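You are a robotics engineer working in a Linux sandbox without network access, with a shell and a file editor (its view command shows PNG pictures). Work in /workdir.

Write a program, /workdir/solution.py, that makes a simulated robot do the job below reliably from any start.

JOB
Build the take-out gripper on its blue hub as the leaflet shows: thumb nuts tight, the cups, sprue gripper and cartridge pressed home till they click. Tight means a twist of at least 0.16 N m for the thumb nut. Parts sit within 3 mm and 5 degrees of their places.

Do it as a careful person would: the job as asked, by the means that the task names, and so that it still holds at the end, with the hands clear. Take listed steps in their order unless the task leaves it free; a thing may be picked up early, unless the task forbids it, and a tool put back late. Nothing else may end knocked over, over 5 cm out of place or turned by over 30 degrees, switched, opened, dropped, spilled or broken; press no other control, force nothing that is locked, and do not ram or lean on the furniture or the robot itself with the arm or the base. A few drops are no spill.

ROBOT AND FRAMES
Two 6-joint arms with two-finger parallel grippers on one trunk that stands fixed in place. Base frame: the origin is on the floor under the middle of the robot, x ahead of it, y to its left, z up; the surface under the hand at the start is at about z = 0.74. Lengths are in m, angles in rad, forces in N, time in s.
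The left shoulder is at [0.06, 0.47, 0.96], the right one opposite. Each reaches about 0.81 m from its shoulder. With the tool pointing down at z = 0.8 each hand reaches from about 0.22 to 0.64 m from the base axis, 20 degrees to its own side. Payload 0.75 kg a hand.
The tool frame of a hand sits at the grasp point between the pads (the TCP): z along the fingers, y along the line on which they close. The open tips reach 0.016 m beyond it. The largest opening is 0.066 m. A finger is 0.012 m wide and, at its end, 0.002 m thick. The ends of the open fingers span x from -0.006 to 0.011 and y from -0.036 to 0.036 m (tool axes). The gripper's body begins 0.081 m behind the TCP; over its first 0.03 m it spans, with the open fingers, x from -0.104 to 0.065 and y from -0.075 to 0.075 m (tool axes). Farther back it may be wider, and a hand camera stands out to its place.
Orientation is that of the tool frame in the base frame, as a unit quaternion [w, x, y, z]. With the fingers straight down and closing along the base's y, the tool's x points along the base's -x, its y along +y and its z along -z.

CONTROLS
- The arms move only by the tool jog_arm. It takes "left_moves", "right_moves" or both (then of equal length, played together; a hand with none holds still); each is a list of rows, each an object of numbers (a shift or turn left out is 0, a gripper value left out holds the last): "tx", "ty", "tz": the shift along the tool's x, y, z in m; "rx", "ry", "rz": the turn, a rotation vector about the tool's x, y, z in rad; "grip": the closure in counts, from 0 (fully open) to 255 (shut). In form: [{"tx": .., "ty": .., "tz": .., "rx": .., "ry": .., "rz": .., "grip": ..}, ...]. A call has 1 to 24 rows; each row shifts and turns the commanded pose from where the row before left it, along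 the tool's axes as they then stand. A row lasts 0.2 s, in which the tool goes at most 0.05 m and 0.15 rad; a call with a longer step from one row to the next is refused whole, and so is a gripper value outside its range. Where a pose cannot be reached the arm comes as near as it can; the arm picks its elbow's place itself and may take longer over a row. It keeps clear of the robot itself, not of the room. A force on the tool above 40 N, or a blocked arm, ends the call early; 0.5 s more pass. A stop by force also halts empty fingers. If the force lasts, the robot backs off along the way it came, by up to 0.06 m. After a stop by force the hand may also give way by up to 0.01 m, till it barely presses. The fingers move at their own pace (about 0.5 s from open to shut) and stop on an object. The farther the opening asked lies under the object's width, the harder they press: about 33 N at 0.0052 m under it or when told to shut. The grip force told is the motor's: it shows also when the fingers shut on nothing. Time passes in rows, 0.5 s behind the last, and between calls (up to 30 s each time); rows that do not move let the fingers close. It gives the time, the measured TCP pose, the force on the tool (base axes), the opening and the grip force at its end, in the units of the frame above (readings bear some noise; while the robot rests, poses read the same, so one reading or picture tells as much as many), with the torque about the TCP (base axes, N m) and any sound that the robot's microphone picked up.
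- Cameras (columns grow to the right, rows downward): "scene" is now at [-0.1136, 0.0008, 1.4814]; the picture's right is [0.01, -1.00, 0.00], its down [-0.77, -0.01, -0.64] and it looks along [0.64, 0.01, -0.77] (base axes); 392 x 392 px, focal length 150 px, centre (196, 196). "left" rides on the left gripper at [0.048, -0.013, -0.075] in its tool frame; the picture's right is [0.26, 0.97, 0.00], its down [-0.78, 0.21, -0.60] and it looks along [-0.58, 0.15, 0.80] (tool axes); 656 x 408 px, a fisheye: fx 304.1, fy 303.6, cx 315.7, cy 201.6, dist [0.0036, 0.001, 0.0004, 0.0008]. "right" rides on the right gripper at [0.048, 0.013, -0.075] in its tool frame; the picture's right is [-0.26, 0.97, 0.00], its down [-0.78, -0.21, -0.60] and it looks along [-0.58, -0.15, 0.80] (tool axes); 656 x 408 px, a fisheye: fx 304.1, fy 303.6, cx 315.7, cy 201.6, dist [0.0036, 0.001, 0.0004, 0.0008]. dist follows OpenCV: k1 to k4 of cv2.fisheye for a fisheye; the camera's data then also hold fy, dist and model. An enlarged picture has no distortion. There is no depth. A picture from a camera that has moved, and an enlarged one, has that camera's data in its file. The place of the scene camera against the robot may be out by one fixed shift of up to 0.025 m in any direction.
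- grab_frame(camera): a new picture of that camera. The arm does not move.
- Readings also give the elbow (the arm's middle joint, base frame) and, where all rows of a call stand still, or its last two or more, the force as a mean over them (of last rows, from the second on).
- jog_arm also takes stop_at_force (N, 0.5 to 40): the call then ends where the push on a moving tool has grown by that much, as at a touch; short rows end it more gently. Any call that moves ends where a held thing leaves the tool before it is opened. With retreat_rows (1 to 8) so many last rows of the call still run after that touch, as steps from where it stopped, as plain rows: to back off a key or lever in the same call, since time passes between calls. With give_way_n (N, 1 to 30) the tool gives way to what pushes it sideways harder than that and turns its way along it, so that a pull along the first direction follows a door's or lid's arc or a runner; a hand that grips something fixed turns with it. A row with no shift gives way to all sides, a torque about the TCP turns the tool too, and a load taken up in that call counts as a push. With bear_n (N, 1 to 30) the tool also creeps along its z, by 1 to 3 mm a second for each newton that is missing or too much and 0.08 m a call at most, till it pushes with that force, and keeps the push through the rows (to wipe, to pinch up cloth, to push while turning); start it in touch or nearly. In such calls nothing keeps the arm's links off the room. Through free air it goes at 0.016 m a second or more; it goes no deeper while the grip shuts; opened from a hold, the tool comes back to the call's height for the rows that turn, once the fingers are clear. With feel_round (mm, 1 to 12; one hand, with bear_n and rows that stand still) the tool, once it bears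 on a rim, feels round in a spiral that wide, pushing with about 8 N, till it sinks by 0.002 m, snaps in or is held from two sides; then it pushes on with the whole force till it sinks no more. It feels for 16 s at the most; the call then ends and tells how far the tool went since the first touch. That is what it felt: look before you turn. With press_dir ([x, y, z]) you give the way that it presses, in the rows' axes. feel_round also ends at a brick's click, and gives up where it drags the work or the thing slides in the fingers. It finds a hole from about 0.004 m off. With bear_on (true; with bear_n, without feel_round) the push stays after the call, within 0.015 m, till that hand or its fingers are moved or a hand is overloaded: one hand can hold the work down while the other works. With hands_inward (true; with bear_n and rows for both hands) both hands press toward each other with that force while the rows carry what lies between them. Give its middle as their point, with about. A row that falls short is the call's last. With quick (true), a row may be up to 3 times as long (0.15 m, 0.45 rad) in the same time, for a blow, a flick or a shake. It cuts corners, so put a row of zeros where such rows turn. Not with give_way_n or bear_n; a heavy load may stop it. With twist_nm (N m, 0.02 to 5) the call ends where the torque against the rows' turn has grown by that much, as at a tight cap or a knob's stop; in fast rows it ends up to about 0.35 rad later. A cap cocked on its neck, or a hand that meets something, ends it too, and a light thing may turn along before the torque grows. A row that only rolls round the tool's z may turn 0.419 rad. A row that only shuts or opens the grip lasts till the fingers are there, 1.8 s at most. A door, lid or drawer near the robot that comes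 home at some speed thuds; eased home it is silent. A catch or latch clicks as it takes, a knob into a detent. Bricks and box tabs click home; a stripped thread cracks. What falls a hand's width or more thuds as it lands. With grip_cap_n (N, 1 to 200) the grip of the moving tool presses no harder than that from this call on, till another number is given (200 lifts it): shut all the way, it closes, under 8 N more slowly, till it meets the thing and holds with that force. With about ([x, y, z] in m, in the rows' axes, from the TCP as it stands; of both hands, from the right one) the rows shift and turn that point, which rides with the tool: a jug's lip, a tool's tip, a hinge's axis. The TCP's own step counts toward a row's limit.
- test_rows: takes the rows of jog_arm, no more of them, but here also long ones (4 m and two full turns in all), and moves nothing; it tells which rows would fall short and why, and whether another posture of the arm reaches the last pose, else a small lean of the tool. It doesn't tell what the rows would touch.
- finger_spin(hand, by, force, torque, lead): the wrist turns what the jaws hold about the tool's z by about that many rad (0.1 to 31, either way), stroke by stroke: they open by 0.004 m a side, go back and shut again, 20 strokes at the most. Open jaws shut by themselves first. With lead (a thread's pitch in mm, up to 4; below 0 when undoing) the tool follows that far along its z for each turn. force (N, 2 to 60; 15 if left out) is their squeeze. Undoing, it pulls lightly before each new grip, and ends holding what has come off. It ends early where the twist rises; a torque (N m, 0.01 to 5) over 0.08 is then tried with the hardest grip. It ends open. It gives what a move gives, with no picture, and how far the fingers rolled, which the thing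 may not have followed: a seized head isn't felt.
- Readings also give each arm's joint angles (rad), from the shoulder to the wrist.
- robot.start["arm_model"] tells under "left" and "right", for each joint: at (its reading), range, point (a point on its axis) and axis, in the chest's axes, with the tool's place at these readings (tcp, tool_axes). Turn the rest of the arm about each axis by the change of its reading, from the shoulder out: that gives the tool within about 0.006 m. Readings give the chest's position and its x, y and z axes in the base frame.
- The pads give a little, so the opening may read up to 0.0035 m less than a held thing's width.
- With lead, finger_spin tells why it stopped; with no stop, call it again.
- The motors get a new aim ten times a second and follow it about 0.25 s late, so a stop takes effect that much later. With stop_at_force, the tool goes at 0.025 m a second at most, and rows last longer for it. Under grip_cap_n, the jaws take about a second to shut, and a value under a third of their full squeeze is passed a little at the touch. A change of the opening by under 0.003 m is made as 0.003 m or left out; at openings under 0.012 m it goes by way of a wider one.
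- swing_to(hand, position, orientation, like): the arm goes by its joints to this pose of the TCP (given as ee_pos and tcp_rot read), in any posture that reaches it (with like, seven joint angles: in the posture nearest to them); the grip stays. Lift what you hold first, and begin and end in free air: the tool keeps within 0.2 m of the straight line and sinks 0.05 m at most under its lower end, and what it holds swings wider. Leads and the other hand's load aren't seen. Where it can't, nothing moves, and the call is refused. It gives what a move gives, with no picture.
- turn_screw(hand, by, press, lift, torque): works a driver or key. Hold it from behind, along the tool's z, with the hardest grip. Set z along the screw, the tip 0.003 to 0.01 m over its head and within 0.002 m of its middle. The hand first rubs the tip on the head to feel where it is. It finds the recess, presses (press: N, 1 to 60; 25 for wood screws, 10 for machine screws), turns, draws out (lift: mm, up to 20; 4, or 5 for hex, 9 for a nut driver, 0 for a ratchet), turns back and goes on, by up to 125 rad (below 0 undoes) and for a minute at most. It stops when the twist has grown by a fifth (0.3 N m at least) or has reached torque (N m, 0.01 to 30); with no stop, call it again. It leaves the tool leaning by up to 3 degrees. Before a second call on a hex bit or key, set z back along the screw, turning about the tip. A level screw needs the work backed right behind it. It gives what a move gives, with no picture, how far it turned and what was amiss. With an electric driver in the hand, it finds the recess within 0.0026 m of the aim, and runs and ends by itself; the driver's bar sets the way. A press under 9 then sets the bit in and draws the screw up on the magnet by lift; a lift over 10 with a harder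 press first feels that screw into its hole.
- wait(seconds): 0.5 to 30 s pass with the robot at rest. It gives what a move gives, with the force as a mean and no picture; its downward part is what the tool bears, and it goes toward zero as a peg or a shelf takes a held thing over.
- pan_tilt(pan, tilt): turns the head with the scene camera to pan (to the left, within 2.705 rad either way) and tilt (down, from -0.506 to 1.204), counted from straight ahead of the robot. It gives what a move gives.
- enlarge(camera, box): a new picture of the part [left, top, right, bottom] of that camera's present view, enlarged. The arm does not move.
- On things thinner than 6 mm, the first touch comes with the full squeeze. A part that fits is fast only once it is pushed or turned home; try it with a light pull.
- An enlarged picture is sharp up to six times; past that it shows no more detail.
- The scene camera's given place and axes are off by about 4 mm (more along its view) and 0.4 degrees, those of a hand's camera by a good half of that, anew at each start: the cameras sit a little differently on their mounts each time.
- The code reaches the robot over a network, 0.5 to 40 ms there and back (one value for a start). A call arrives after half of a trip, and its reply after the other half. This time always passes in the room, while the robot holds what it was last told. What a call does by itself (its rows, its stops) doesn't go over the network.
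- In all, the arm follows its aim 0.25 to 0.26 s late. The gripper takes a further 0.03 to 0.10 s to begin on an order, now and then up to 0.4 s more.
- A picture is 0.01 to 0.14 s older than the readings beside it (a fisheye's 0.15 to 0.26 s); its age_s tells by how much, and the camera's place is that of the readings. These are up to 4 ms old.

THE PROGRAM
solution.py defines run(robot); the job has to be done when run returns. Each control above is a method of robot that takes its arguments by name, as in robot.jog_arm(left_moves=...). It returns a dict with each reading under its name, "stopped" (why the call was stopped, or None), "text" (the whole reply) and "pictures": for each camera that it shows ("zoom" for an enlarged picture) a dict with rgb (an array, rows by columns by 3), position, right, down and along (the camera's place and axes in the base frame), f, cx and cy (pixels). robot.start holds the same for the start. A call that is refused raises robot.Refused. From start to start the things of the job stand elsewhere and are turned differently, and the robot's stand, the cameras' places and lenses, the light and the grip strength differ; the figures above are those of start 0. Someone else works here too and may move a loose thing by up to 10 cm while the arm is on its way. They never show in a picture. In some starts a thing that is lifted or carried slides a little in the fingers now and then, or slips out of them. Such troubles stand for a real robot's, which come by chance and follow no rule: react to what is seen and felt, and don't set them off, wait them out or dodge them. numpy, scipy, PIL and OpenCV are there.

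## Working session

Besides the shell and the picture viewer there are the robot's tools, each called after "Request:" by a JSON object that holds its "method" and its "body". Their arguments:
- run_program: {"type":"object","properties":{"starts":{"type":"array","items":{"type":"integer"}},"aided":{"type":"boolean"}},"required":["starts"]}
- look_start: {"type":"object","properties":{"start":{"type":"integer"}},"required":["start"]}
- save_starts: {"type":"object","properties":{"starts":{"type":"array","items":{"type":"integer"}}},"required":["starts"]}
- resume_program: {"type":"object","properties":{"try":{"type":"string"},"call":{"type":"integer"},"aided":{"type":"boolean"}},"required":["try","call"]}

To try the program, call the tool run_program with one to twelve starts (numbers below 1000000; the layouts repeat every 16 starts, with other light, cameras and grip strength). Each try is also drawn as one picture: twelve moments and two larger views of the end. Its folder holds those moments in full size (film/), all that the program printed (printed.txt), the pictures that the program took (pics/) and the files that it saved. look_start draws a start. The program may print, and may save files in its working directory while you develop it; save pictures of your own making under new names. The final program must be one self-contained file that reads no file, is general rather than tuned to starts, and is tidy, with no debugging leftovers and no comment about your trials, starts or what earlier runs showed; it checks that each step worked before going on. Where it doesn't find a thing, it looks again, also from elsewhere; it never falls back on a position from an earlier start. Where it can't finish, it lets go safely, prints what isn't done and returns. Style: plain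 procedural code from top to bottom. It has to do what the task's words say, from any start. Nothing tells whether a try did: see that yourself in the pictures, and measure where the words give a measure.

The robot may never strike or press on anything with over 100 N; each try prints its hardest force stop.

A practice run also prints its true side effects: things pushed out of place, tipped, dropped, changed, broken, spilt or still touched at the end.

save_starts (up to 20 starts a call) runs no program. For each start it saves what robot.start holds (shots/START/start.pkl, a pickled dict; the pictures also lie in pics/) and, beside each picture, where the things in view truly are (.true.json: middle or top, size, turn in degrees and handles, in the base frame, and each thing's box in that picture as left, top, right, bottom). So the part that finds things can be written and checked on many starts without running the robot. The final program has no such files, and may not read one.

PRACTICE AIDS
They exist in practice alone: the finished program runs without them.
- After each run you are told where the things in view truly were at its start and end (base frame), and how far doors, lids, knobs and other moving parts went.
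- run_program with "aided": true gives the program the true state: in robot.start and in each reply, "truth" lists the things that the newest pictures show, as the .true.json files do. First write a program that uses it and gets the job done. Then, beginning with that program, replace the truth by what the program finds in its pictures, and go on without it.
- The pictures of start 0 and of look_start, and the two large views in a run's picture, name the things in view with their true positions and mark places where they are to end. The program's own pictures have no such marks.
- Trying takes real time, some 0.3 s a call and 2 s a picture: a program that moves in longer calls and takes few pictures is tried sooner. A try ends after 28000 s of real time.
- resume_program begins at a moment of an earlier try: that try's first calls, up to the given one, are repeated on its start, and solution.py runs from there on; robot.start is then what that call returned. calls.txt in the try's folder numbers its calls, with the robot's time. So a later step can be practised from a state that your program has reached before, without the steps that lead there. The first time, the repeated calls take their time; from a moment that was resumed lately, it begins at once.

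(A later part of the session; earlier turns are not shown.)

```bash
cd /workdir; ls; ls src dev runs; wc -l src/*.py dev/*.py
```

```text
dev
pics
runs
shots
solution.py
src
start0
dev:
ba0.py
ba1.py
base0.py
crop.py
data.py
e1.py
e2.py
e3.py
e4.py
e5.py
e6.py
e7.py
e8.py
env.py
finger.py
hubfit.pkl
hubpos.py
kin.py
kindata.pkl
last.sh
mk.sh
models.py
mont.py
mount.py
off.py
rec.py
replay.py
setup.py
t1.py
t10.py
t11.py
t2.py
t3.py
t4.py
t5.py
t6.py
t7.py
t8.py
t9.py

runs:
002_start1
003_start0
004_start0
005_start0
005_start1
005_start2
005_start3
006_start0
007_start0
008_start0
009_start0
010_start0
011_start0
012_start0
013_start0
014_start0
015_start0
016_start0
017_start0

src:
10_geometry.py
20_shapes.py
25_parts.py
30_vision.py
40_arm.py
50_handling.py
55_plan.py
58_job.py
   67 src/10_geometry.py
   71 src/20_shapes.py
   64 src/25_parts.py
  182 src/30_vision.py
  330 src/40_arm.py
  108 src/50_handling.py
   84 src/55_plan.py
   85 src/58_job.py
   41 dev/ba0.py
   16 dev/ba1.py
   26 dev/base0.py
   17 dev/crop.py
   10 dev/data.py
   22 dev/e1.py
   24 dev/e2.py
   13 dev/e3.py
   23 dev/e4.py
   32 dev/e5.py
   28 dev/e6.py
   12 dev/e7.py
   12 dev/e8.py
   58 dev/env.py
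   22 dev/finger.py
   19 dev/hubpos.py
   47 dev/kin.py
   40 dev/models.py
   18 dev/mont.py
   12 dev/mount.py
   10 dev/off.py
   30 dev/rec.py
   11 dev/replay.py
   67 dev/setup.py
   17 dev/t1.py
    8 dev/t10.py
    9 dev/t11.py
   22 dev/t2.py
   12 dev/t3.py
   14 dev/t4.py
   30 dev/t5.py
   17 dev/t6.py
   11 dev/t7.py
   18 dev/t8.py
   11 dev/t9.py
 1770 total
```

```bash
cd /workdir; cat src/10_geometry.py src/20_shapes.py src/25_parts.py
```

```text
import cv2
import numpy as np
from scipy.spatial import ConvexHull
from scipy.spatial.transform import Rotation

MM = 0.001
DEG = np.pi / 180
UP = np.array([0.0, 0.0, 1.0])


# ---------------------------------------------------------------- poses (4 x 4 matrices)

def pose(place=(0, 0, 0), axes=None):
    T = np.eye(4)
    T[:3, 3] = place
    if axes is not None:
        T[:3, :3] = axes
    return T


def inv(T):
    return pose(-T[:3, :3].T @ T[:3, 3], T[:3, :3].T)


def apply(T, points):
    return np.asarray(points, float) @ T[:3, :3].T + T[:3, 3]


def spin(vector):
    return cv2.Rodrigues(np.asarray(vector, float))[0]


def spin_vector(axes):
    return Rotation.from_matrix(axes).as_rotvec()


def step_pose(step):
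    return pose(step[:3], spin(step[3:6]))


def pose_step(T):
    return np.r_[T[:3, 3], spin_vector(T[:3, :3])]


def upright(place, yaw=0.0):
    return pose(place, spin(UP * yaw))


def shifted(T, shift):
    return pose(T[:3, 3] + shift, T[:3, :3])


def yaw_of(T):
    return np.arctan2(T[1, 0], T[0, 0])


def lean_of(T):
    return np.arccos(np.clip(T[2, 2], -1, 1))


def wrap(angle, period=2 * np.pi):
    return (angle + period / 2) % period - period / 2


def norm(vector):
    return float(np.linalg.norm(vector))


# ---------------------------------------------------------------- shapes: lists of convex solids, given in mm

GROUND, BLUE, NAVY, STEEL, SLATE, BLACK, ALU, BRASS, RED, MAROON, GREEN, YELLOW, WOOD, FINGER, SOOT, VAGUE = range(16)
COLOURS = np.array([
    [0.08, -0.15, -0.1], [-0.45, 0.55, -0.7], [-0.45, 0.6, -1.7], [0.0, 0.0, 0.0], [0.0, 0.1, -0.9],
    [0.0, 0.02, -1.3], [0.0, 0.02, 0.0], [0.3, -1.1, -0.5], [0.9, -0.35, -0.5], [0.9, -0.35, -1.6],
    [-0.85, -0.45, -0.8], [0.2, -1.4, -0.2], [0.26, -0.42, -0.1], [0.03, 0.0, -1.3],
    [0.0, 0.0, -2.3], [0.0, 0.0, 0.0]])
COLOUR_SPREAD = np.array([0.2, 0.25, 0.6])
CONTRAST = np.linalg.norm((COLOURS[:, None] - COLOURS) / COLOUR_SPREAD, axis=2)
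CONTRAST[VAGUE] = CONTRAST[:, VAGUE] = 0


def solid(stuff, corners, sharp=True, cone=None):
    """The convex hull of the corners. Solids that are not sharp only hide what lies behind them."""
    corners = np.asarray(corners, float) * MM
    hull = ConvexHull(corners)
    lines = []
    if cone is None:
        for face, neighbours in enumerate(hull.neighbors):
            for k, other in enumerate(neighbours):
                if other > face and hull.equations[face, :3] @ hull.equations[other, :3] < 0.99:
                    lines.append(corners[np.delete(hull.simplices[face], k)])
    low, high = corners.min(0), corners.max(0)
    middle = (low + high) / 2
    return {"stuff": stuff, "sharp": sharp, "cone": cone, "lines": lines, "corners": corners, "middle": middle,
            "low": low, "high": high, "faces": corners[hull.simplices],
            "planes": np.unique(np.round(hull.equations, 7), axis=0),
            "radius": np.linalg.norm(corners - middle, axis=1).max()}


def box(stuff, xs, ys, zs, sharp=True):
    return [solid(stuff, [(x, y, z) for x in xs for y in ys for z in zs], sharp)]


def lathe(stuff, profile, x=0.0, y=0.0, sharp=True):
    """A turned body from its (radius, height) profile."""
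    angles = np.arange(24) * np.pi / 12
    solids = []
    for (r0, z0), (r1, z1) in zip(profile, profile[1:]):
        if z1 > z0:
            corners = [(x + r * np.cos(a), y + r * np.sin(a), z) for r, z in ((r0, z0), (r1, z1)) for a in angles]
            solids.append(solid(stuff, corners, sharp, tuple(MM * np.array([x, y, r0, z0, r1, z1]))))
    return solids



def cloud(shape, spacing):
    """Points all over a shape's surface."""
    points = []
    for a, b, c in np.concatenate([solid["faces"] for solid in shape]):
        n = int(max(norm(a - b), norm(b - c), norm(c - a)) / spacing) + 1
        points += [(i * a + j * b + (n - i - j) * c) / n for i in range(n + 1) for j in range(n + 1 - i)]
    points = np.array(points)
    points = points[np.unique(np.round(points / spacing), axis=0, return_index=True)[1]]
    return np.concatenate([points] + [solid["corners"] for solid in shape if not solid["cone"]])


def clearance(points, things, enough=0.02):
    """How far the points stay from the things, a list of (shape, pose); below zero if inside one."""
    least = enough
    for shape, T in things:
        local = apply(inv(T), points)
        low, high = local.min(0), local.max(0)
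        for solid in shape:
            if np.all((solid["low"] < high + least) & (solid["high"] > low - least)):
                near = local[np.all((local > solid["low"] - enough) & (local < solid["high"] + enough), 1)]
                if len(near):
                    least = min(least, (near @ solid["planes"][:, :3].T + solid["planes"][:, 3]).max(1).min())
    return least

def hub_shape():
    """Origin on the table under the square socket, x along the beam toward the round socket."""
    plate = [(i * (59.75 - a), j * (59.75 - b), z) for i in (-1, 1) for j in (-1, 1)
             for a, b, z in ((1, 1, 9.9), (0, 1, 8.9), (1, 0, 8.9), (0, 1, 0.8), (1, 0, 0.8))]
    shape = [solid(SLATE, plate)] + lathe(VAGUE, [(20, 10), (20, 32), (31, 32), (31, 44)], sharp=False)
    shape += box(BLUE, (-62, 112), (-30, 30), (44.3, 66)) + box(VAGUE, (83, 99), (-53, -30), (47, 63), False)
    shape += box(NAVY, (-6.2, 6.2), (-10.2, 10.2), (65, 66.02)) + lathe(NAVY, [(5.85, 65), (5.85, 66.02)], 90.9)
    for x in (-42, 42):
        shape += lathe(STEEL, [(2.93, 66), (2.93, 96.7), (2.1, 97.7)], x)
        for side in (-1, 1):
            shape += box(BLUE, (x + side * 10.9, x + side * 14.3), (-30, 30), (66, 70.3))
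    return shape


def rail_shape():
    """Origin under the middle hole, y along the rail."""
    shape = box(ALU, (-9.95, 9.95), (-62.3, 62.3), (0, 20)) + box(BLACK, (-9.97, 9.97), (-60.9, 60.9), (7.4, 12.6))
    for side in (-1, 1):
        y = side * STEM / MM
        shape += box(BLACK, (-9.97, 9.97), (side * 62.3, side * 64.95), (0, 20.02))
        shape += lathe(BRASS, [(7, 20), (7, 24.6)], 0, y, False) + lathe(VAGUE, [(5.6, 24.6), (5.6, 50.3)], 0, y, False)
        shape += lathe(BRASS, [(7.48, 50.3), (7.48, 56.5), (2.6, 56.5), (2.6, 59.6), (3.8, 59.6), (2.9, 63.3)], 0, y)
    return shape


def sprue_gripper_shape():
    """Origin where the body meets its tenon, y along the body's long side."""
    body = [(i * (9.9 - a), j * (15.9 - b), z) for i in (-1, 1) for j in (-1, 1)
            for a, b, z in ((0.6, 0.6, 34.1), (0, 0.6, 33.5), (0.6, 0, 33.5), (0, 0.6, 0), (0.6, 0, 0))]
    shape = [solid(GREEN, body)] + box(VAGUE, (-6, 6), (-10, 10), (-12, 0), False)
    for side in (-1, 1):
        shape += box(BLACK, (-3.8, 3.8), (side * 5.1, side * 9.9), (34.1, 56.1))
    return shape


def finger_shape(side):
    """In the tool frame, with the jaws shut."""
    tip = [(x, side * y, 16.1) for x in (8.1, -1.95) for y in (0, 1.7)]
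    tip += [(x, side * y, -37) for x in (18.74, -20.74) for y in (5.16, 24.9)]
    profile = ((18, -36), (25, -43), (27.5, -52), (23, -63), (20, -80), (-25, -80), (-27, -55), (-21.5, -36))
    root = [(x, side * y, z) for x, z in profile for y in (5, 26)]
    return [solid(FINGER, tip), solid(VAGUE, root, False)]


STEM = 43.7 * MM
HUB = hub_shape()
RAIL = rail_shape()
NUT = lathe(BLACK, [(6.7, 0), (6.7, 5.8), (11.78, 5.8), (11.78, 14.2), (11, 15)]) + lathe(SOOT, [(3.2, 14), (3.2, 15.02)])
CUP = lathe(RED, [(7.95, 0), (7.95, 11), (12.2, 13.7), (12.97, 15.4), (12.2, 17.3), (10, 19), (15.05, 26.3), (15.05, 27)])
SPRUE_GRIPPER = sprue_gripper_shape()
CARTRIDGE = lathe(YELLOW, [(9, 0), (9, 12), (7.94, 12), (7.94, 35.9), (6.6, 38)])
CARTRIDGE += lathe(VAGUE, [(5.5, -12), (5.5, 0)], sharp=False)
PEG_BOARD = box(WOOD, (-60, 60), (-60, 60), (0, 10))
PARTS_BLOCK = box(WOOD, (-20, 20), (-60, 60), (0, 18))
LEAFLET = [solid(VAGUE, [(x, y, z) for y in (-210, 210) for x, z in ((0, 0), (96, 265), (193, 0))], False)]
FINGERS = {side: finger_shape(side) for side in (-1, 1)}
PALM = (box(VAGUE, (-27, 27), (-75, 75), (-111, -80)) + box(VAGUE, (0, 65), (-30, 30), (-111, -78))
        + box(VAGUE, (-104, 0), (-30, 30), (-160, -81)) + box(VAGUE, (-35, 35), (-40, 40), (-230, -111)))
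FINGER_POINTS = {side: cloud(FINGERS[side], 4 * MM) for side in (-1, 1)}
PALM_POINTS = cloud(PALM, 12 * MM)
SHAPES = {"hub": HUB, "cup rail": RAIL, "thumb nut": NUT, "suction cup": CUP, "sprue gripper": SPRUE_GRIPPER,
          "vacuum cartridge": CARTRIDGE, "peg board": PEG_BOARD, "parts block": PARTS_BLOCK, "leaflet": LEAFLET}
POINTS = {name: cloud(shape, 5 * MM) for name, shape in SHAPES.items() if name != "leaflet"}
```

```bash
cd /workdir; cat src/30_vision.py src/40_arm.py
```

```text
# ---------------------------------------------------------------- fitting shapes to pictures

def make_view(picture, camera):
    """A pinhole picture with its camera's pose and its colours as log(r/g), log(b/g), log(light)."""
    rgb = np.asarray(picture["rgb"], np.float32)
    logs = np.log(cv2.GaussianBlur(rgb, (0, 0), 0.7) + 8)
    light = logs @ np.float32([0.35, 0.45, 0.2])
    colours = np.dstack([logs[..., 0] - logs[..., 1], logs[..., 2] - logs[..., 1], light - np.percentile(light, 85)])
    return {"rgb": rgb, "colours": colours.astype(np.float32), "T": camera, "f": picture["f"],
            "centre": np.array([picture["cx"], picture["cy"]])}


def project(view, points):
    local = apply(inv(view["T"]), points)
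    return view["centre"] + view["f"] * local[..., :2] / np.maximum(local[..., 2:], 1e-4)


def rays(view, pixels):
    flat = (np.asarray(pixels, float) - view["centre"]) / view["f"]
    ways = np.concatenate([flat, np.ones_like(flat[..., :1])], -1) @ view["T"][:3, :3].T
    return ways / np.linalg.norm(ways, axis=-1, keepdims=True)


def cast(eye, ways, things):
    """Distance to, and stuff of, the first solid on each ray; things is a list of (shape, pose)."""
    far = np.full(len(ways), np.inf)
    stuff = np.zeros(len(ways), int)
    for shape, T in things:
        start, local = apply(inv(T), eye), ways @ T[:3, :3]
        for solid in shape:
            to_middle = solid["middle"] - start
            near = np.nonzero(to_middle @ to_middle - np.maximum(local @ to_middle, 0) ** 2 < solid["radius"] ** 2)[0]
            if len(near) == 0:
                continue
            slope = local[near] @ solid["planes"][:, :3].T
            cross = -(solid["planes"][:, :3] @ start + solid["planes"][:, 3]) / np.where(slope == 0, 1e-12, slope)
            enter = np.where(slope < 0, cross, 0).max(1)
            leave = np.where(slope >= 0, cross, np.inf).min(1)
            hit = (enter < leave) & (enter < far[near])
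            far[near[hit]] = enter[hit]
            stuff[near[hit]] = solid["stuff"]
    return far, stuff


def outline(shape, eye, spacing):
    """Points and directions along the edges and silhouettes of a shape, in its own frame."""
    points, tangents = [], []
    for solid in shape:
        if not solid["sharp"]:
            continue
        lines = list(solid["lines"])
        if solid["cone"]:
            x, y, r0, z0, r1, z1 = solid["cone"]
            for r, z in ((r0, z0), (r1, z1)):
                a = np.linspace(0, 2 * np.pi, max(8, int(2 * np.pi * r / spacing)), endpoint=False)
                points.append(np.c_[x + r * np.cos(a), y + r * np.sin(a), np.full(len(a), z)])
                tangents.append(np.c_[-np.sin(a), np.cos(a), np.zeros(len(a))])
            ratio = (r0 + (r1 - r0) * (eye[2] - z0) / (z1 - z0)) / max(np.hypot(eye[0] - x, eye[1] - y), 1e-6)
            if abs(ratio) < 1:
                for a in np.arctan2(eye[1] - y, eye[0] - x) + np.array([-1, 1]) * np.arccos(ratio):
                    lines.append([np.array([x + r * np.cos(a), y + r * np.sin(a), z]) for r, z in ((r0, z0), (r1, z1))])
        for a, b in lines:
            count = int(norm(b - a) / spacing + 0.5)
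            if count:
                points.append(a + np.outer((np.arange(count) + 0.5) / count, b - a))
                tangents.append(np.tile((b - a) / norm(b - a), (count, 1)))
    return np.concatenate(points), np.concatenate(tangents)


def visible_edges(view, things, others, gap):
    """Edge points of the things that should show in the view, with the stuff on their two sides."""
    eye = view["T"][:3, 3]
    points, tangents = [], []
    for shape, T in things:
        local_eye = apply(inv(T), eye)
        p, t = outline(shape, local_eye, gap * norm(local_eye) / view["f"])
        points.append(apply(T, p))
        tangents.append(t @ T[:3, :3].T)
    points, tangents = np.concatenate(points), np.concatenate(tangents)
    pixels = project(view, points)
    along = project(view, points + 0.1 * MM * tangents) - pixels
    distance = np.linalg.norm(points - eye, axis=1)
    length = np.linalg.norm(along, axis=1)
    keep = np.all((pixels > 4) & (pixels < np.array(view["rgb"].shape[1::-1]) - 5), axis=1)
    keep &= ((points - eye) @ view["T"][:3, 2] > 0.01) & (length > 0.02 * MM * view["f"] / distance)
    points, pixels, distance = points[keep], pixels[keep], distance[keep]
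    normals = along[keep][:, ::-1] * [1, -1] / length[keep, None]
    aside = normals * np.maximum(1.0, 0.3 * MM * view["f"] / distance)[:, None]
    far, stuff = cast(eye, rays(view, np.r_[pixels - aside, pixels, pixels + aside]), things + others)
    far, stuff = far.reshape(3, -1), stuff.reshape(3, -1)
    slack = 0.6 * MM + 1.5 * distance / view["f"]
    keep = (far[1] > distance - slack) & (np.maximum(far[0], far[2]) > distance - slack)
    keep &= CONTRAST[stuff[0], stuff[2]] > 1.0
    return {"points": points[keep], "pixels": pixels[keep], "normals": normals[keep],
            "first": stuff[0, keep], "second": stuff[2, keep]}


def sample(image, pixels):
    shape = pixels.shape[:-1]
    grid = np.ascontiguousarray(pixels.reshape(shape[0], -1, 2), np.float32)
    return cv2.remap(image, grid, None, cv2.INTER_LINEAR, borderMode=cv2.BORDER_REPLICATE).reshape(shape + (3,))


def blend(colours, edges):
    """How far each colour has gone from the stuff on an edge's first side (0) to that on its second (1)."""
    first = COLOURS[edges["first"]]
    change = COLOURS[edges["second"]] - first
    weights = change / COLOUR_SPREAD ** 2
    weights /= np.sum(weights * change, 1, keepdims=True)
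    return np.clip(np.einsum("nkc,nc->nk", colours, weights) - np.sum(first * weights, 1, keepdims=True), 0, 1)


def best_shift(view, edges, reach):
    """The shift of the picture, within reach pixels, that puts the most edge points on fitting edges."""
    stride = max(2.0, reach / 18)
    pick = slice(None, None, len(edges["pixels"]) // 250 + 1)
    edges = {key: value[pick] for key, value in edges.items()}
    steps = np.arange(-int(reach / stride), int(reach / stride) + 1) * stride
    shifts = np.stack(np.meshgrid(steps, steps), -1).reshape(-1, 2)
    soft = cv2.GaussianBlur(view["colours"], (0, 0), stride / 3)
    at = edges["pixels"][:, None] + shifts
    aside = edges["normals"][:, None] * stride
    score = (blend(sample(soft, at + aside), edges) - blend(sample(soft, at - aside), edges)).mean(0)
    return shifts[np.argmax(score * (1 - 0.15 * np.sum(shifts ** 2, 1) / reach ** 2))]


def find_edges(view, edges, reach):
    """For each edge point: how far along its normal the picture's edge lies, and how clear that is."""
    steps = np.arange(-reach - 4, reach + 5.0)
    at = edges["pixels"][:, None] + steps[:, None] * edges["normals"][:, None]
    level = blend(sample(view["colours"], at), edges)
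    rise = (level[:, 6:-2] + level[:, 5:-3] - level[:, 3:-5] - level[:, 2:-6]) / 2
    best = np.argmax(np.minimum(rise, 0.6 + 0.2 * rise) * np.exp(-0.5 * (steps[4:-4] / (reach + 1)) ** 2), 1)
    rows = np.arange(len(best))
    strip = sample(view["rgb"], at)[rows[:, None], best[:, None] + np.arange(1, 8)]
    across = strip[:, 5:].mean(1) - strip[:, :2].mean(1)
    slope = np.maximum(np.einsum("nkc,nc->nk", np.diff(strip, axis=1), across), 0) ** 2 + 1e-9
    return steps[4:-4][best] + slope @ np.arange(-2.5, 3) / slope.sum(1), rise[rows, best]


def edge_jacobian(view, edges, T):
    """How a small step of the pose T, in its own frame, moves the edge points along their normals."""
    local = apply(inv(view["T"]), edges["points"])
    n = edges["normals"]
    gradient = np.c_[n, -np.sum(n * local[:, :2], 1) / local[:, 2]] * view["f"] / local[:, 2:]
    gradient = gradient @ view["T"][:3, :3].T @ T[:3, :3]
    return np.c_[gradient, np.cross(apply(inv(T), edges["points"]), gradient)]


def fit(view, pieces, guess, spread, others=(), reach=0.0):
    """The pose of a rigid group of pieces (shape, pose in the group) that fits the picture's edges.

    spread is the uncertainty of the guess along and about its own axes, reach the distance searched round it.
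    Returns the pose, the share of the edge points that were found, and the covariance of the pose."""
    T, others = guess.copy(), list(others)
    prior = np.diag(1 / np.asarray(spread, float) ** 2)
    information, share = prior, 0.0
    scale = view["f"] / norm(T[:3, 3] - view["T"][:3, 3])
    wide = int(np.clip(2.0 * MM * scale, 4, 16))
    for number, window in enumerate(([0] if reach else []) + [wide, wide, wide // 2 + 1, 3, 2]):
        edges = visible_edges(view, [(shape, T @ place) for shape, place in pieces], others, np.clip(MM * scale, 2.5, 6))
        if len(edges["pixels"]) < 12:
            return guess, 0.0, np.linalg.inv(prior)
        if window == 0:
            offsets = edges["normals"] @ best_shift(view, edges, max(reach * scale, 4))
            clear, noise = np.ones(len(offsets)), [100.0]
        else:
            offsets, clear = find_edges(view, edges, window)
            noise = np.geomspace(max(window / 2, 0.7), max(window / 8, 0.7), 6)
        J = edge_jacobian(view, edges, T)
        drift = pose_step(inv(guess) @ T)
        step = np.zeros(6)
        for width in noise:
            weights = np.clip(3 * clear - 0.3, 0, 1) / (1 + ((offsets - J @ step) / width) ** 2) ** 2
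            weights *= min(1, 60 / len(weights)) / (0.5 if window else 3.0) ** 2
            information = J.T @ (weights[:, None] * J) + prior
            step = np.linalg.solve(information, J.T @ (weights * offsets) - prior @ drift)
        T = T @ step_pose(step)
        share = float(np.mean((clear > 0.15) & (np.abs(offsets - J @ step) < max(1.2, 0.25 * MM * scale))))
    return T, share, np.linalg.inv(information)


# ---------------------------------------------------------------- the arms
# The world frame is the hub's. Each arm learns how its readings map into it from its own looks at the hub.

JOINTS = [0, 1, 3, 4, 5, 6]
GIVE = np.array([11.0, 2.8, 2.7, 10.0, 8.0, 100.0]) * 1e-3        # rad per N m
STICK = np.array([4.0, 1.0, 1.0, 2.5, 2.5, 6.0]) * 1e-3           # rad of friction without load
LOAD_STICK = np.array([0.0, 0.55, 0.65, 0.0, 0.0, 0.0])           # friction as a share of the load
LINKS = [(1, 0.79, 1, 2, 0.68), (2, 0.32, 2, 4, 0.35), (3, 0.41, 2, 4, 0.84), (4, 0.77, 4, 6, 0.54)]
WRIST = 0.2
REACH = 0.595
OPEN = 0.066
PINCH = pose([3 * MM, 0, 14 * MM])                                # between the fingertips, in the tool frame
MAP_SPREAD = np.array([0.03, 0.03, 0.02, 0.08, 0.008, 0.008, 0.04, 0.04, 0.04, 0.005, 0.005, 0.005])


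class Trouble(Exception):
    """A step did not work."""


def quaternion_axes(q):
    return Rotation.from_quat([q[1], q[2], q[3], q[0]]).as_matrix()


def camera_pose(picture):
    axes = np.array([picture["right"], picture["down"], picture["along"]]).T
    return pose(picture["position"], Rotation.from_matrix(axes).as_matrix())


def make_arm(robot, hand):
    start, model = robot.start, robot.start["arm_model"][hand]
    chest = pose(start["chest position"], np.array(start["chest axes"]).T)
    axes = np.array(model["axis"])[JOINTS] @ chest[:3, :3].T
    tool = chest @ pose(model["tcp"], Rotation.from_matrix(np.array(model["tool_axes"]).T).as_matrix())
    arm = {"robot": robot, "hand": hand, "at": np.array(model["at"])[JOINTS], "range": np.array(model["range"])[JOINTS],
           "points": apply(chest, np.array(model["point"])[JOINTS]), "axes": axes / np.linalg.norm(axes, axis=1)[:, None],
           "tool": tool, "lens": start["pictures"][hand], "mount": inv(tool) @ camera_pose(start["pictures"][hand]),
           "base": np.eye(4), "map": np.zeros(12), "trim": np.eye(4), "sightings": [], "aim": None,
           "way": np.zeros(6), "bias": np.zeros((2, 6)), "held": None, "heard": ""}
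    note(arm, start)
    return arm


def forward(arm, q):
    """The tool's pose as the readings give it, its Jacobian, and the torques of the arm's weight."""
    R, shift = np.eye(3), np.zeros(3)
    axes, points = np.empty((6, 3)), np.empty((7, 3))
    for j in range(6):
        axes[j], points[j] = R @ arm["axes"][j], R @ arm["points"][j] + shift
        R = R @ spin(arm["axes"][j] * (q[j] - arm["at"][j]))
        shift = points[j] - R @ arm["points"][j]
    T = pose(shift, R) @ arm["tool"]
    points[6] = T[:3, 3]
    weight = np.zeros(6)
    for last, mass, a, b, share in LINKS:
        lever = (points[a] + share * (points[b] - points[a]) - points[:last + 1])
        weight[:last + 1] += 9.81 * mass * (axes[:last + 1, 1] * lever[:, 0] - axes[:last + 1, 0] * lever[:, 1])
    return T, np.r_[np.cross(axes, points[6] - points[:6]).T, axes.T], weight


def inverse(arm, T, q):
    """Joint angles near q that give the pose T, and how far they miss it."""
    q = np.array(q, float)
    for _ in range(25):
        now, J, _ = forward(arm, q)
        error = np.r_[T[:3, 3] - now[:3, 3], spin_vector(T[:3, :3] @ now[:3, :3].T)]
        if np.abs(error).max() < 2e-6:
            break
        step = np.linalg.solve(J.T @ J + 1e-6 * np.eye(6), J.T @ error)
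        q += step * min(1, 0.3 / np.abs(step).max())
        q[[2, 4]] = np.maximum(q[[2, 4]], [0.25, 0.15])
    return q, np.abs(error).max()


def note(arm, reply):
    hand = arm["hand"]
    read = pose(reply[hand + "_ee_pos"], quaternion_axes(reply[hand + "_tcp_rot"]))
    q = np.array(reply[hand + "_joint angles"])[JOINTS]
    T, J, _ = forward(arm, q)
    weights = np.array([6.0, 6.0, 6.0, 1.0, 1.0, 1.0])
    error = weights * np.r_[read[:3, 3] - T[:3, 3], spin_vector(read[:3, :3] @ T[:3, :3].T)]
    J = weights[:, None] * J
    arm["q"] = q + np.linalg.solve(J.T @ J + np.eye(6), J.T @ error)
    arm["width"], arm["squeeze"] = reply[hand + "_gripper_width"], reply[hand + "_finger_force"]
    arm["force"] = np.array(reply.get(hand + "_mean force", reply[hand + "_force"]))
    arm["torque"] = np.array(reply[hand + "_ft_torque"])
    arm["heard"] += " " + str(reply.get("heard", ""))


def mapping(arm, values):
    """The base in the world, the joints' true offsets, and the hand's twist on the wrist."""
    return upright(values[:3], values[3]) @ arm["base"], np.r_[0, values[4:9]], pose(axes=spin(values[9:]))


def tool_pose(arm, q=None):
    """Where the tool truly is, in the world."""
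    base, offsets, twist = mapping(arm, arm["map"])
    return base @ forward(arm, (arm["q"] if q is None else q) + offsets)[0] @ twist @ arm["trim"]


def shoulder(arm):
    return apply(mapping(arm, arm["map"])[0], arm["points"][1])


def joints_for(arm, T, q=None):
    """The joint readings, near q, at which the tool truly is at T; None if it can't get there."""
    base, offsets, twist = mapping(arm, arm["map"])
    to_wrist = T[:3, 3] - WRIST * T[:3, 2] - shoulder(arm)
    if norm(to_wrist) > REACH + 0.008:
        return None
    if q is None:
        bearing = np.arctan2(to_wrist[1], to_wrist[0])
        side = np.sign(arm["axes"][0, 2])
        q = np.array([side * (bearing - yaw_of(base)), 0.5, 1.3, 0, 1.2, side * wrap(bearing - heading_of(T))])
    q, miss = inverse(arm, inv(base) @ T @ inv(twist @ arm["trim"]), q + offsets)
    q = q - offsets
    return q if miss < 1e-4 and np.all((q > arm["range"][:, 0] + 0.05) & (q < arm["range"][:, 1] - 0.05)) else None


def learn(arm, seen, covariance):
    """Take in a look at the hub that showed the tool at the pose seen."""
    covariance = covariance + np.diag([0.4 * MM] * 3 + [0.1 * DEG] * 3) ** 2
    arm["sightings"].append((arm["q"].copy(), seen, np.linalg.cholesky(np.linalg.inv(covariance)).T))

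    def misfit(values):
        base, offsets, twist = mapping(arm, values)
        errors = [scale @ pose_step(inv(T) @ base @ forward(arm, q + offsets)[0] @ twist) for q, T, scale in arm["sightings"]]
        return np.concatenate(errors + [values / MAP_SPREAD])

    for _ in range(3):
        error = misfit(arm["map"])
        J = np.array([(misfit(arm["map"] + step) - error) / 1e-6 for step in 1e-6 * np.eye(12)]).T
        arm["map"] = arm["map"] - np.linalg.lstsq(J, error, rcond=None)[0]


def lag(arm, q, way, force=(0, 0, 0)):
    """How far each joint rests from its aim after a move in the given way, with the tool pushing by force."""
    _, J, weight = forward(arm, q)
    load = GIVE * (weight - J[:3].T @ np.asarray(force, float))
    bias = np.where(way == 0, arm["bias"].mean(0), arm["bias"][(way > 0).astype(int), np.arange(6)])
    return load - way * (STICK + LOAD_STICK * np.abs(load)) + bias


def counts(width):
    return int(round(np.clip(255 * (1 - width / OPEN), 0, 255)))


def send(arm, aims, rests=1, **options):
    """Take the commanded pose through the aims (joint angles). Returns why it was stopped, or None."""
    rows, last = [], arm["aim"]
    for aim in aims:
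        T = forward(arm, aim)[0]
        step = pose_step(inv(last) @ T)
        parts = int(max(norm(step[:3]) / 0.048, norm(step[3:]) / 0.145)) + 1
        for k in range(parts):
            shift = spin(step[3:] * k / parts).T @ step[:3]
            rows.append(dict(zip(("tx", "ty", "tz", "rx", "ry", "rz"), (np.r_[shift, step[3:]] / parts).tolist())))
        last = T
    rows += [{"tz": 0.0}] * rests
    for first in range(0, len(rows), 24):
        reply = arm["robot"].jog_arm(**{arm["hand"] + "_moves": rows[first:first + 24]}, **options)
        note(arm, reply)
        if reply["stopped"]:
            arm["aim"] = forward(arm, arm["q"] - lag(arm, arm["q"], np.zeros(6)))[0]
            return reply["stopped"]
    arm["aim"] = last
    return None


def swing(arm, q):
    """Go by the joints; this also sets the commanded pose beyond doubt."""
    arm["way"] = np.sign(q - arm["q"])
    aim = forward(arm, q - lag(arm, q, arm["way"]))[0]
    x, y, z, w = Rotation.from_matrix(aim[:3, :3]).as_quat().tolist()
    like = np.insert(q, 2, 0.0).tolist()
    note(arm, arm["robot"].swing_to(hand=arm["hand"], position=aim[:3, 3].tolist(), orientation=[w, x, y, z], like=like))
    arm["aim"] = aim


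def between(A, B, stride, turn):
    """Poses on the straight way from A to B, without A."""
    shift, rotation = B[:3, 3] - A[:3, 3], spin_vector(A[:3, :3].T @ B[:3, :3])
    count = int(max(norm(shift) / stride, norm(rotation) / turn)) + 1
    return [pose(A[:3, 3] + shift * k / count, A[:3, :3] @ spin(rotation * k / count)) for k in range(1, count + 1)]


def adapt(arm, q):
    """After a free move toward q: allow next time for a part of what the joints fell short or overshot."""
    index = (arm["way"] > 0).astype(int), np.arange(6)
    arm["bias"][index] = np.clip(arm["bias"][index] + 0.3 * (arm["q"] - q) * np.abs(arm["way"]), -0.012, 0.012)


def move(arm, *stops, speed=0.12, free=True, force=(0, 0, 0), **options):
    """Take the tool straight through the stops, with the joints' sag and friction allowed for."""
    q, last, aims = arm["q"], tool_pose(arm), []
    way = np.zeros(6)
    for stop in stops:
        for T in between(last, stop, speed * 0.2, 0.13):
            after = joints_for(arm, T, q)
            if after is None:
                raise Trouble("the %s hand cannot reach its next pose" % arm["hand"])
            way = np.where(np.abs(after - q) > 5e-4, np.sign(after - q), way)
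            q = after
            aims.append(q - lag(arm, q, way, force))
        last = stop
    arm["way"] = way
    stopped = send(arm, aims, **options)
    if free and not stopped:
        adapt(arm, q)
    return stopped


def glide(arm, q, **options):
    """Take the joints evenly to q."""
    arm["way"] = np.sign(q - arm["q"])
    count = int(np.max(np.abs(q - arm["q"]) / [0.07, 0.07, 0.1, 0.12, 0.12, 0.13])) + 1
    path = np.linspace(arm["q"], q, count + 1)[1:]
    return send(arm, [p - lag(arm, p, arm["way"]) for p in path], **options)


def nudge(arm, step, free=True, **options):
    """Turn some joints a little, and leave the others at rest in the middle of their friction."""
    arm["way"], q = np.sign(step), arm["q"] + step
    stopped = send(arm, [q - lag(arm, q, arm["way"])], **options)
    if free and not stopped:
        adapt(arm, q)
    return stopped


def landing(arm, point, place):
    """The turns of the shoulder and the two wrist joints that bring a point of the tool to the place."""
    joints, now = [1, 3, 4], apply(tool_pose(arm), point)
    slopes = [(apply(tool_pose(arm, arm["q"] + 1e-4 * np.eye(6)[j]), point) - now) / 1e-4 for j in joints]
    step = np.zeros(6)
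    step[joints] = np.linalg.solve(np.transpose(slopes), place - now)
    return step


def line_up(arm, T, point, above, within=0.4 * MM):
    """Hover over T so that lowering the shoulder alone brings the given point of the tool to its place there."""
    for _ in range(14):
        step = landing(arm, point, apply(T, point))
        height = apply(tool_pose(arm), point)[2] - apply(T, point)[2]
        if np.abs(step[3:5]).max() > 0.03:
            move(arm, shifted(T, UP * above), speed=0.05)
            continue
        step[1] *= 0 if above / 2 < height < 2 * above else 1 - above / max(height, 0.5 * MM)
        step[np.abs(step) * WRIST < within] = 0
        if not step.any():
            break
        nudge(arm, step)


def settle(arm, T, within=0.3 * MM, point=PINCH):
    """Bring the tool to T in free air, correcting till the given point of it is within that distance."""
    for _ in range(7):
        miss = norm(((tool_pose(arm) - T) @ point)[:3, 3])
        if miss < within:
            break
        move(arm, T, speed=0.06)
    return miss


def set_jaws(arm, width, **options):
    rows = [{"grip": counts(width)}] + [{"tz": 0.0}] * 2
    note(arm, arm["robot"].jog_arm(**{arm["hand"] + "_moves": rows}, **options))


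def heading_of(tool):
    return np.arctan2(-tool[0, 1], tool[1, 1])


def hand_pose(place, heading, tilt):
    """The tool with its fingertips at place, leaning by tilt so that it points toward heading, jaws level."""
    axes = spin(UP * heading) @ spin([0, -tilt, 0]) @ np.diag([-1.0, 1.0, -1.0])
    return pose(place, axes) @ inv(PINCH)


def hand_points(width):
    return np.concatenate([PALM_POINTS] + [FINGER_POINTS[side] + [0, side * width / 2, 0] for side in (-1, 1)])


# ---------------------------------------------------------------- the hand cameras

def fingers(arm, tool):
    return [(FINGERS[side], tool @ pose([0, side * arm["width"] / 2, 0])) for side in (-1, 1)]


def corners(things):
    return np.concatenate([apply(T, solid["corners"]) for shape, T in things for solid in shape])


def fisheye_pixels(arm, camera, points):
    local = apply(inv(camera), points)
    radius = np.maximum(np.hypot(local[:, 0], local[:, 1]), 1e-9)
    lens = arm["lens"]
    return [lens["cx"], lens["cy"]] + lens["f"] * (np.arctan2(radius, local[:, 2]) / radius)[:, None] * local[:, :2]


def look(arm, points, margin=25):
    """An enlarged picture from the hand's camera that takes in the points."""
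    camera = tool_pose(arm) @ arm["mount"]
    pixels = fisheye_pixels(arm, camera, points)
    height, width = arm["lens"]["rgb"].shape[:2]
    low = np.clip(pixels.min(0) - margin, [width / 2 - 220, 0], [width / 2 + 110, height - 110])
    high = np.clip(pixels.max(0) + margin, low + 110, [width / 2 + 220, height])
    reply = arm["robot"].enlarge(camera=arm["hand"], box=[int(v) for v in (*low, *high)])
    return make_view(reply["pictures"]["zoom"], camera)


def calibrate_camera(arm):
    """Find how the camera truly sits on the hand, from where it sees the open fingers."""
    tool = tool_pose(arm)
    view = look(arm, apply(tool, [(x, y, z) for x, z in ((0.008, 0.016), (-0.012, -0.012)) for y in (-0.036, 0.036)]))
    seen, share, _ = fit(view, fingers(arm, np.eye(4)), tool, [2.5 * MM] * 3 + [0.15 * DEG] * 3, reach=7 * MM)
    seen, share, _ = fit(view, fingers(arm, np.eye(4)), seen, [2.5 * MM] * 3 + [0.15 * DEG] * 3)
    if share > 0.7:
        arm["mount"] = inv(seen) @ view["T"]
    return share > 0.7


def hub_sighting(arm, view, pieces, others, spread, reach):
    """Where the view says that the tool is, going by the hub; the share of edges found; the covariance."""
    tool = view["T"] @ inv(arm["mount"])
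    hub, share, covariance = fit(view, pieces, np.eye(4), spread, fingers(arm, tool) + others, reach)
    seen = inv(hub) @ tool
    R, (x, y, z) = seen[:3, :3].T, seen[:3, 3]
    carry = np.block([[R, R @ np.array([[0, z, -y], [-z, 0, x], [y, -x, 0]])], [np.zeros((3, 3)), R]])
    return seen, share, carry @ covariance @ carry.T
```

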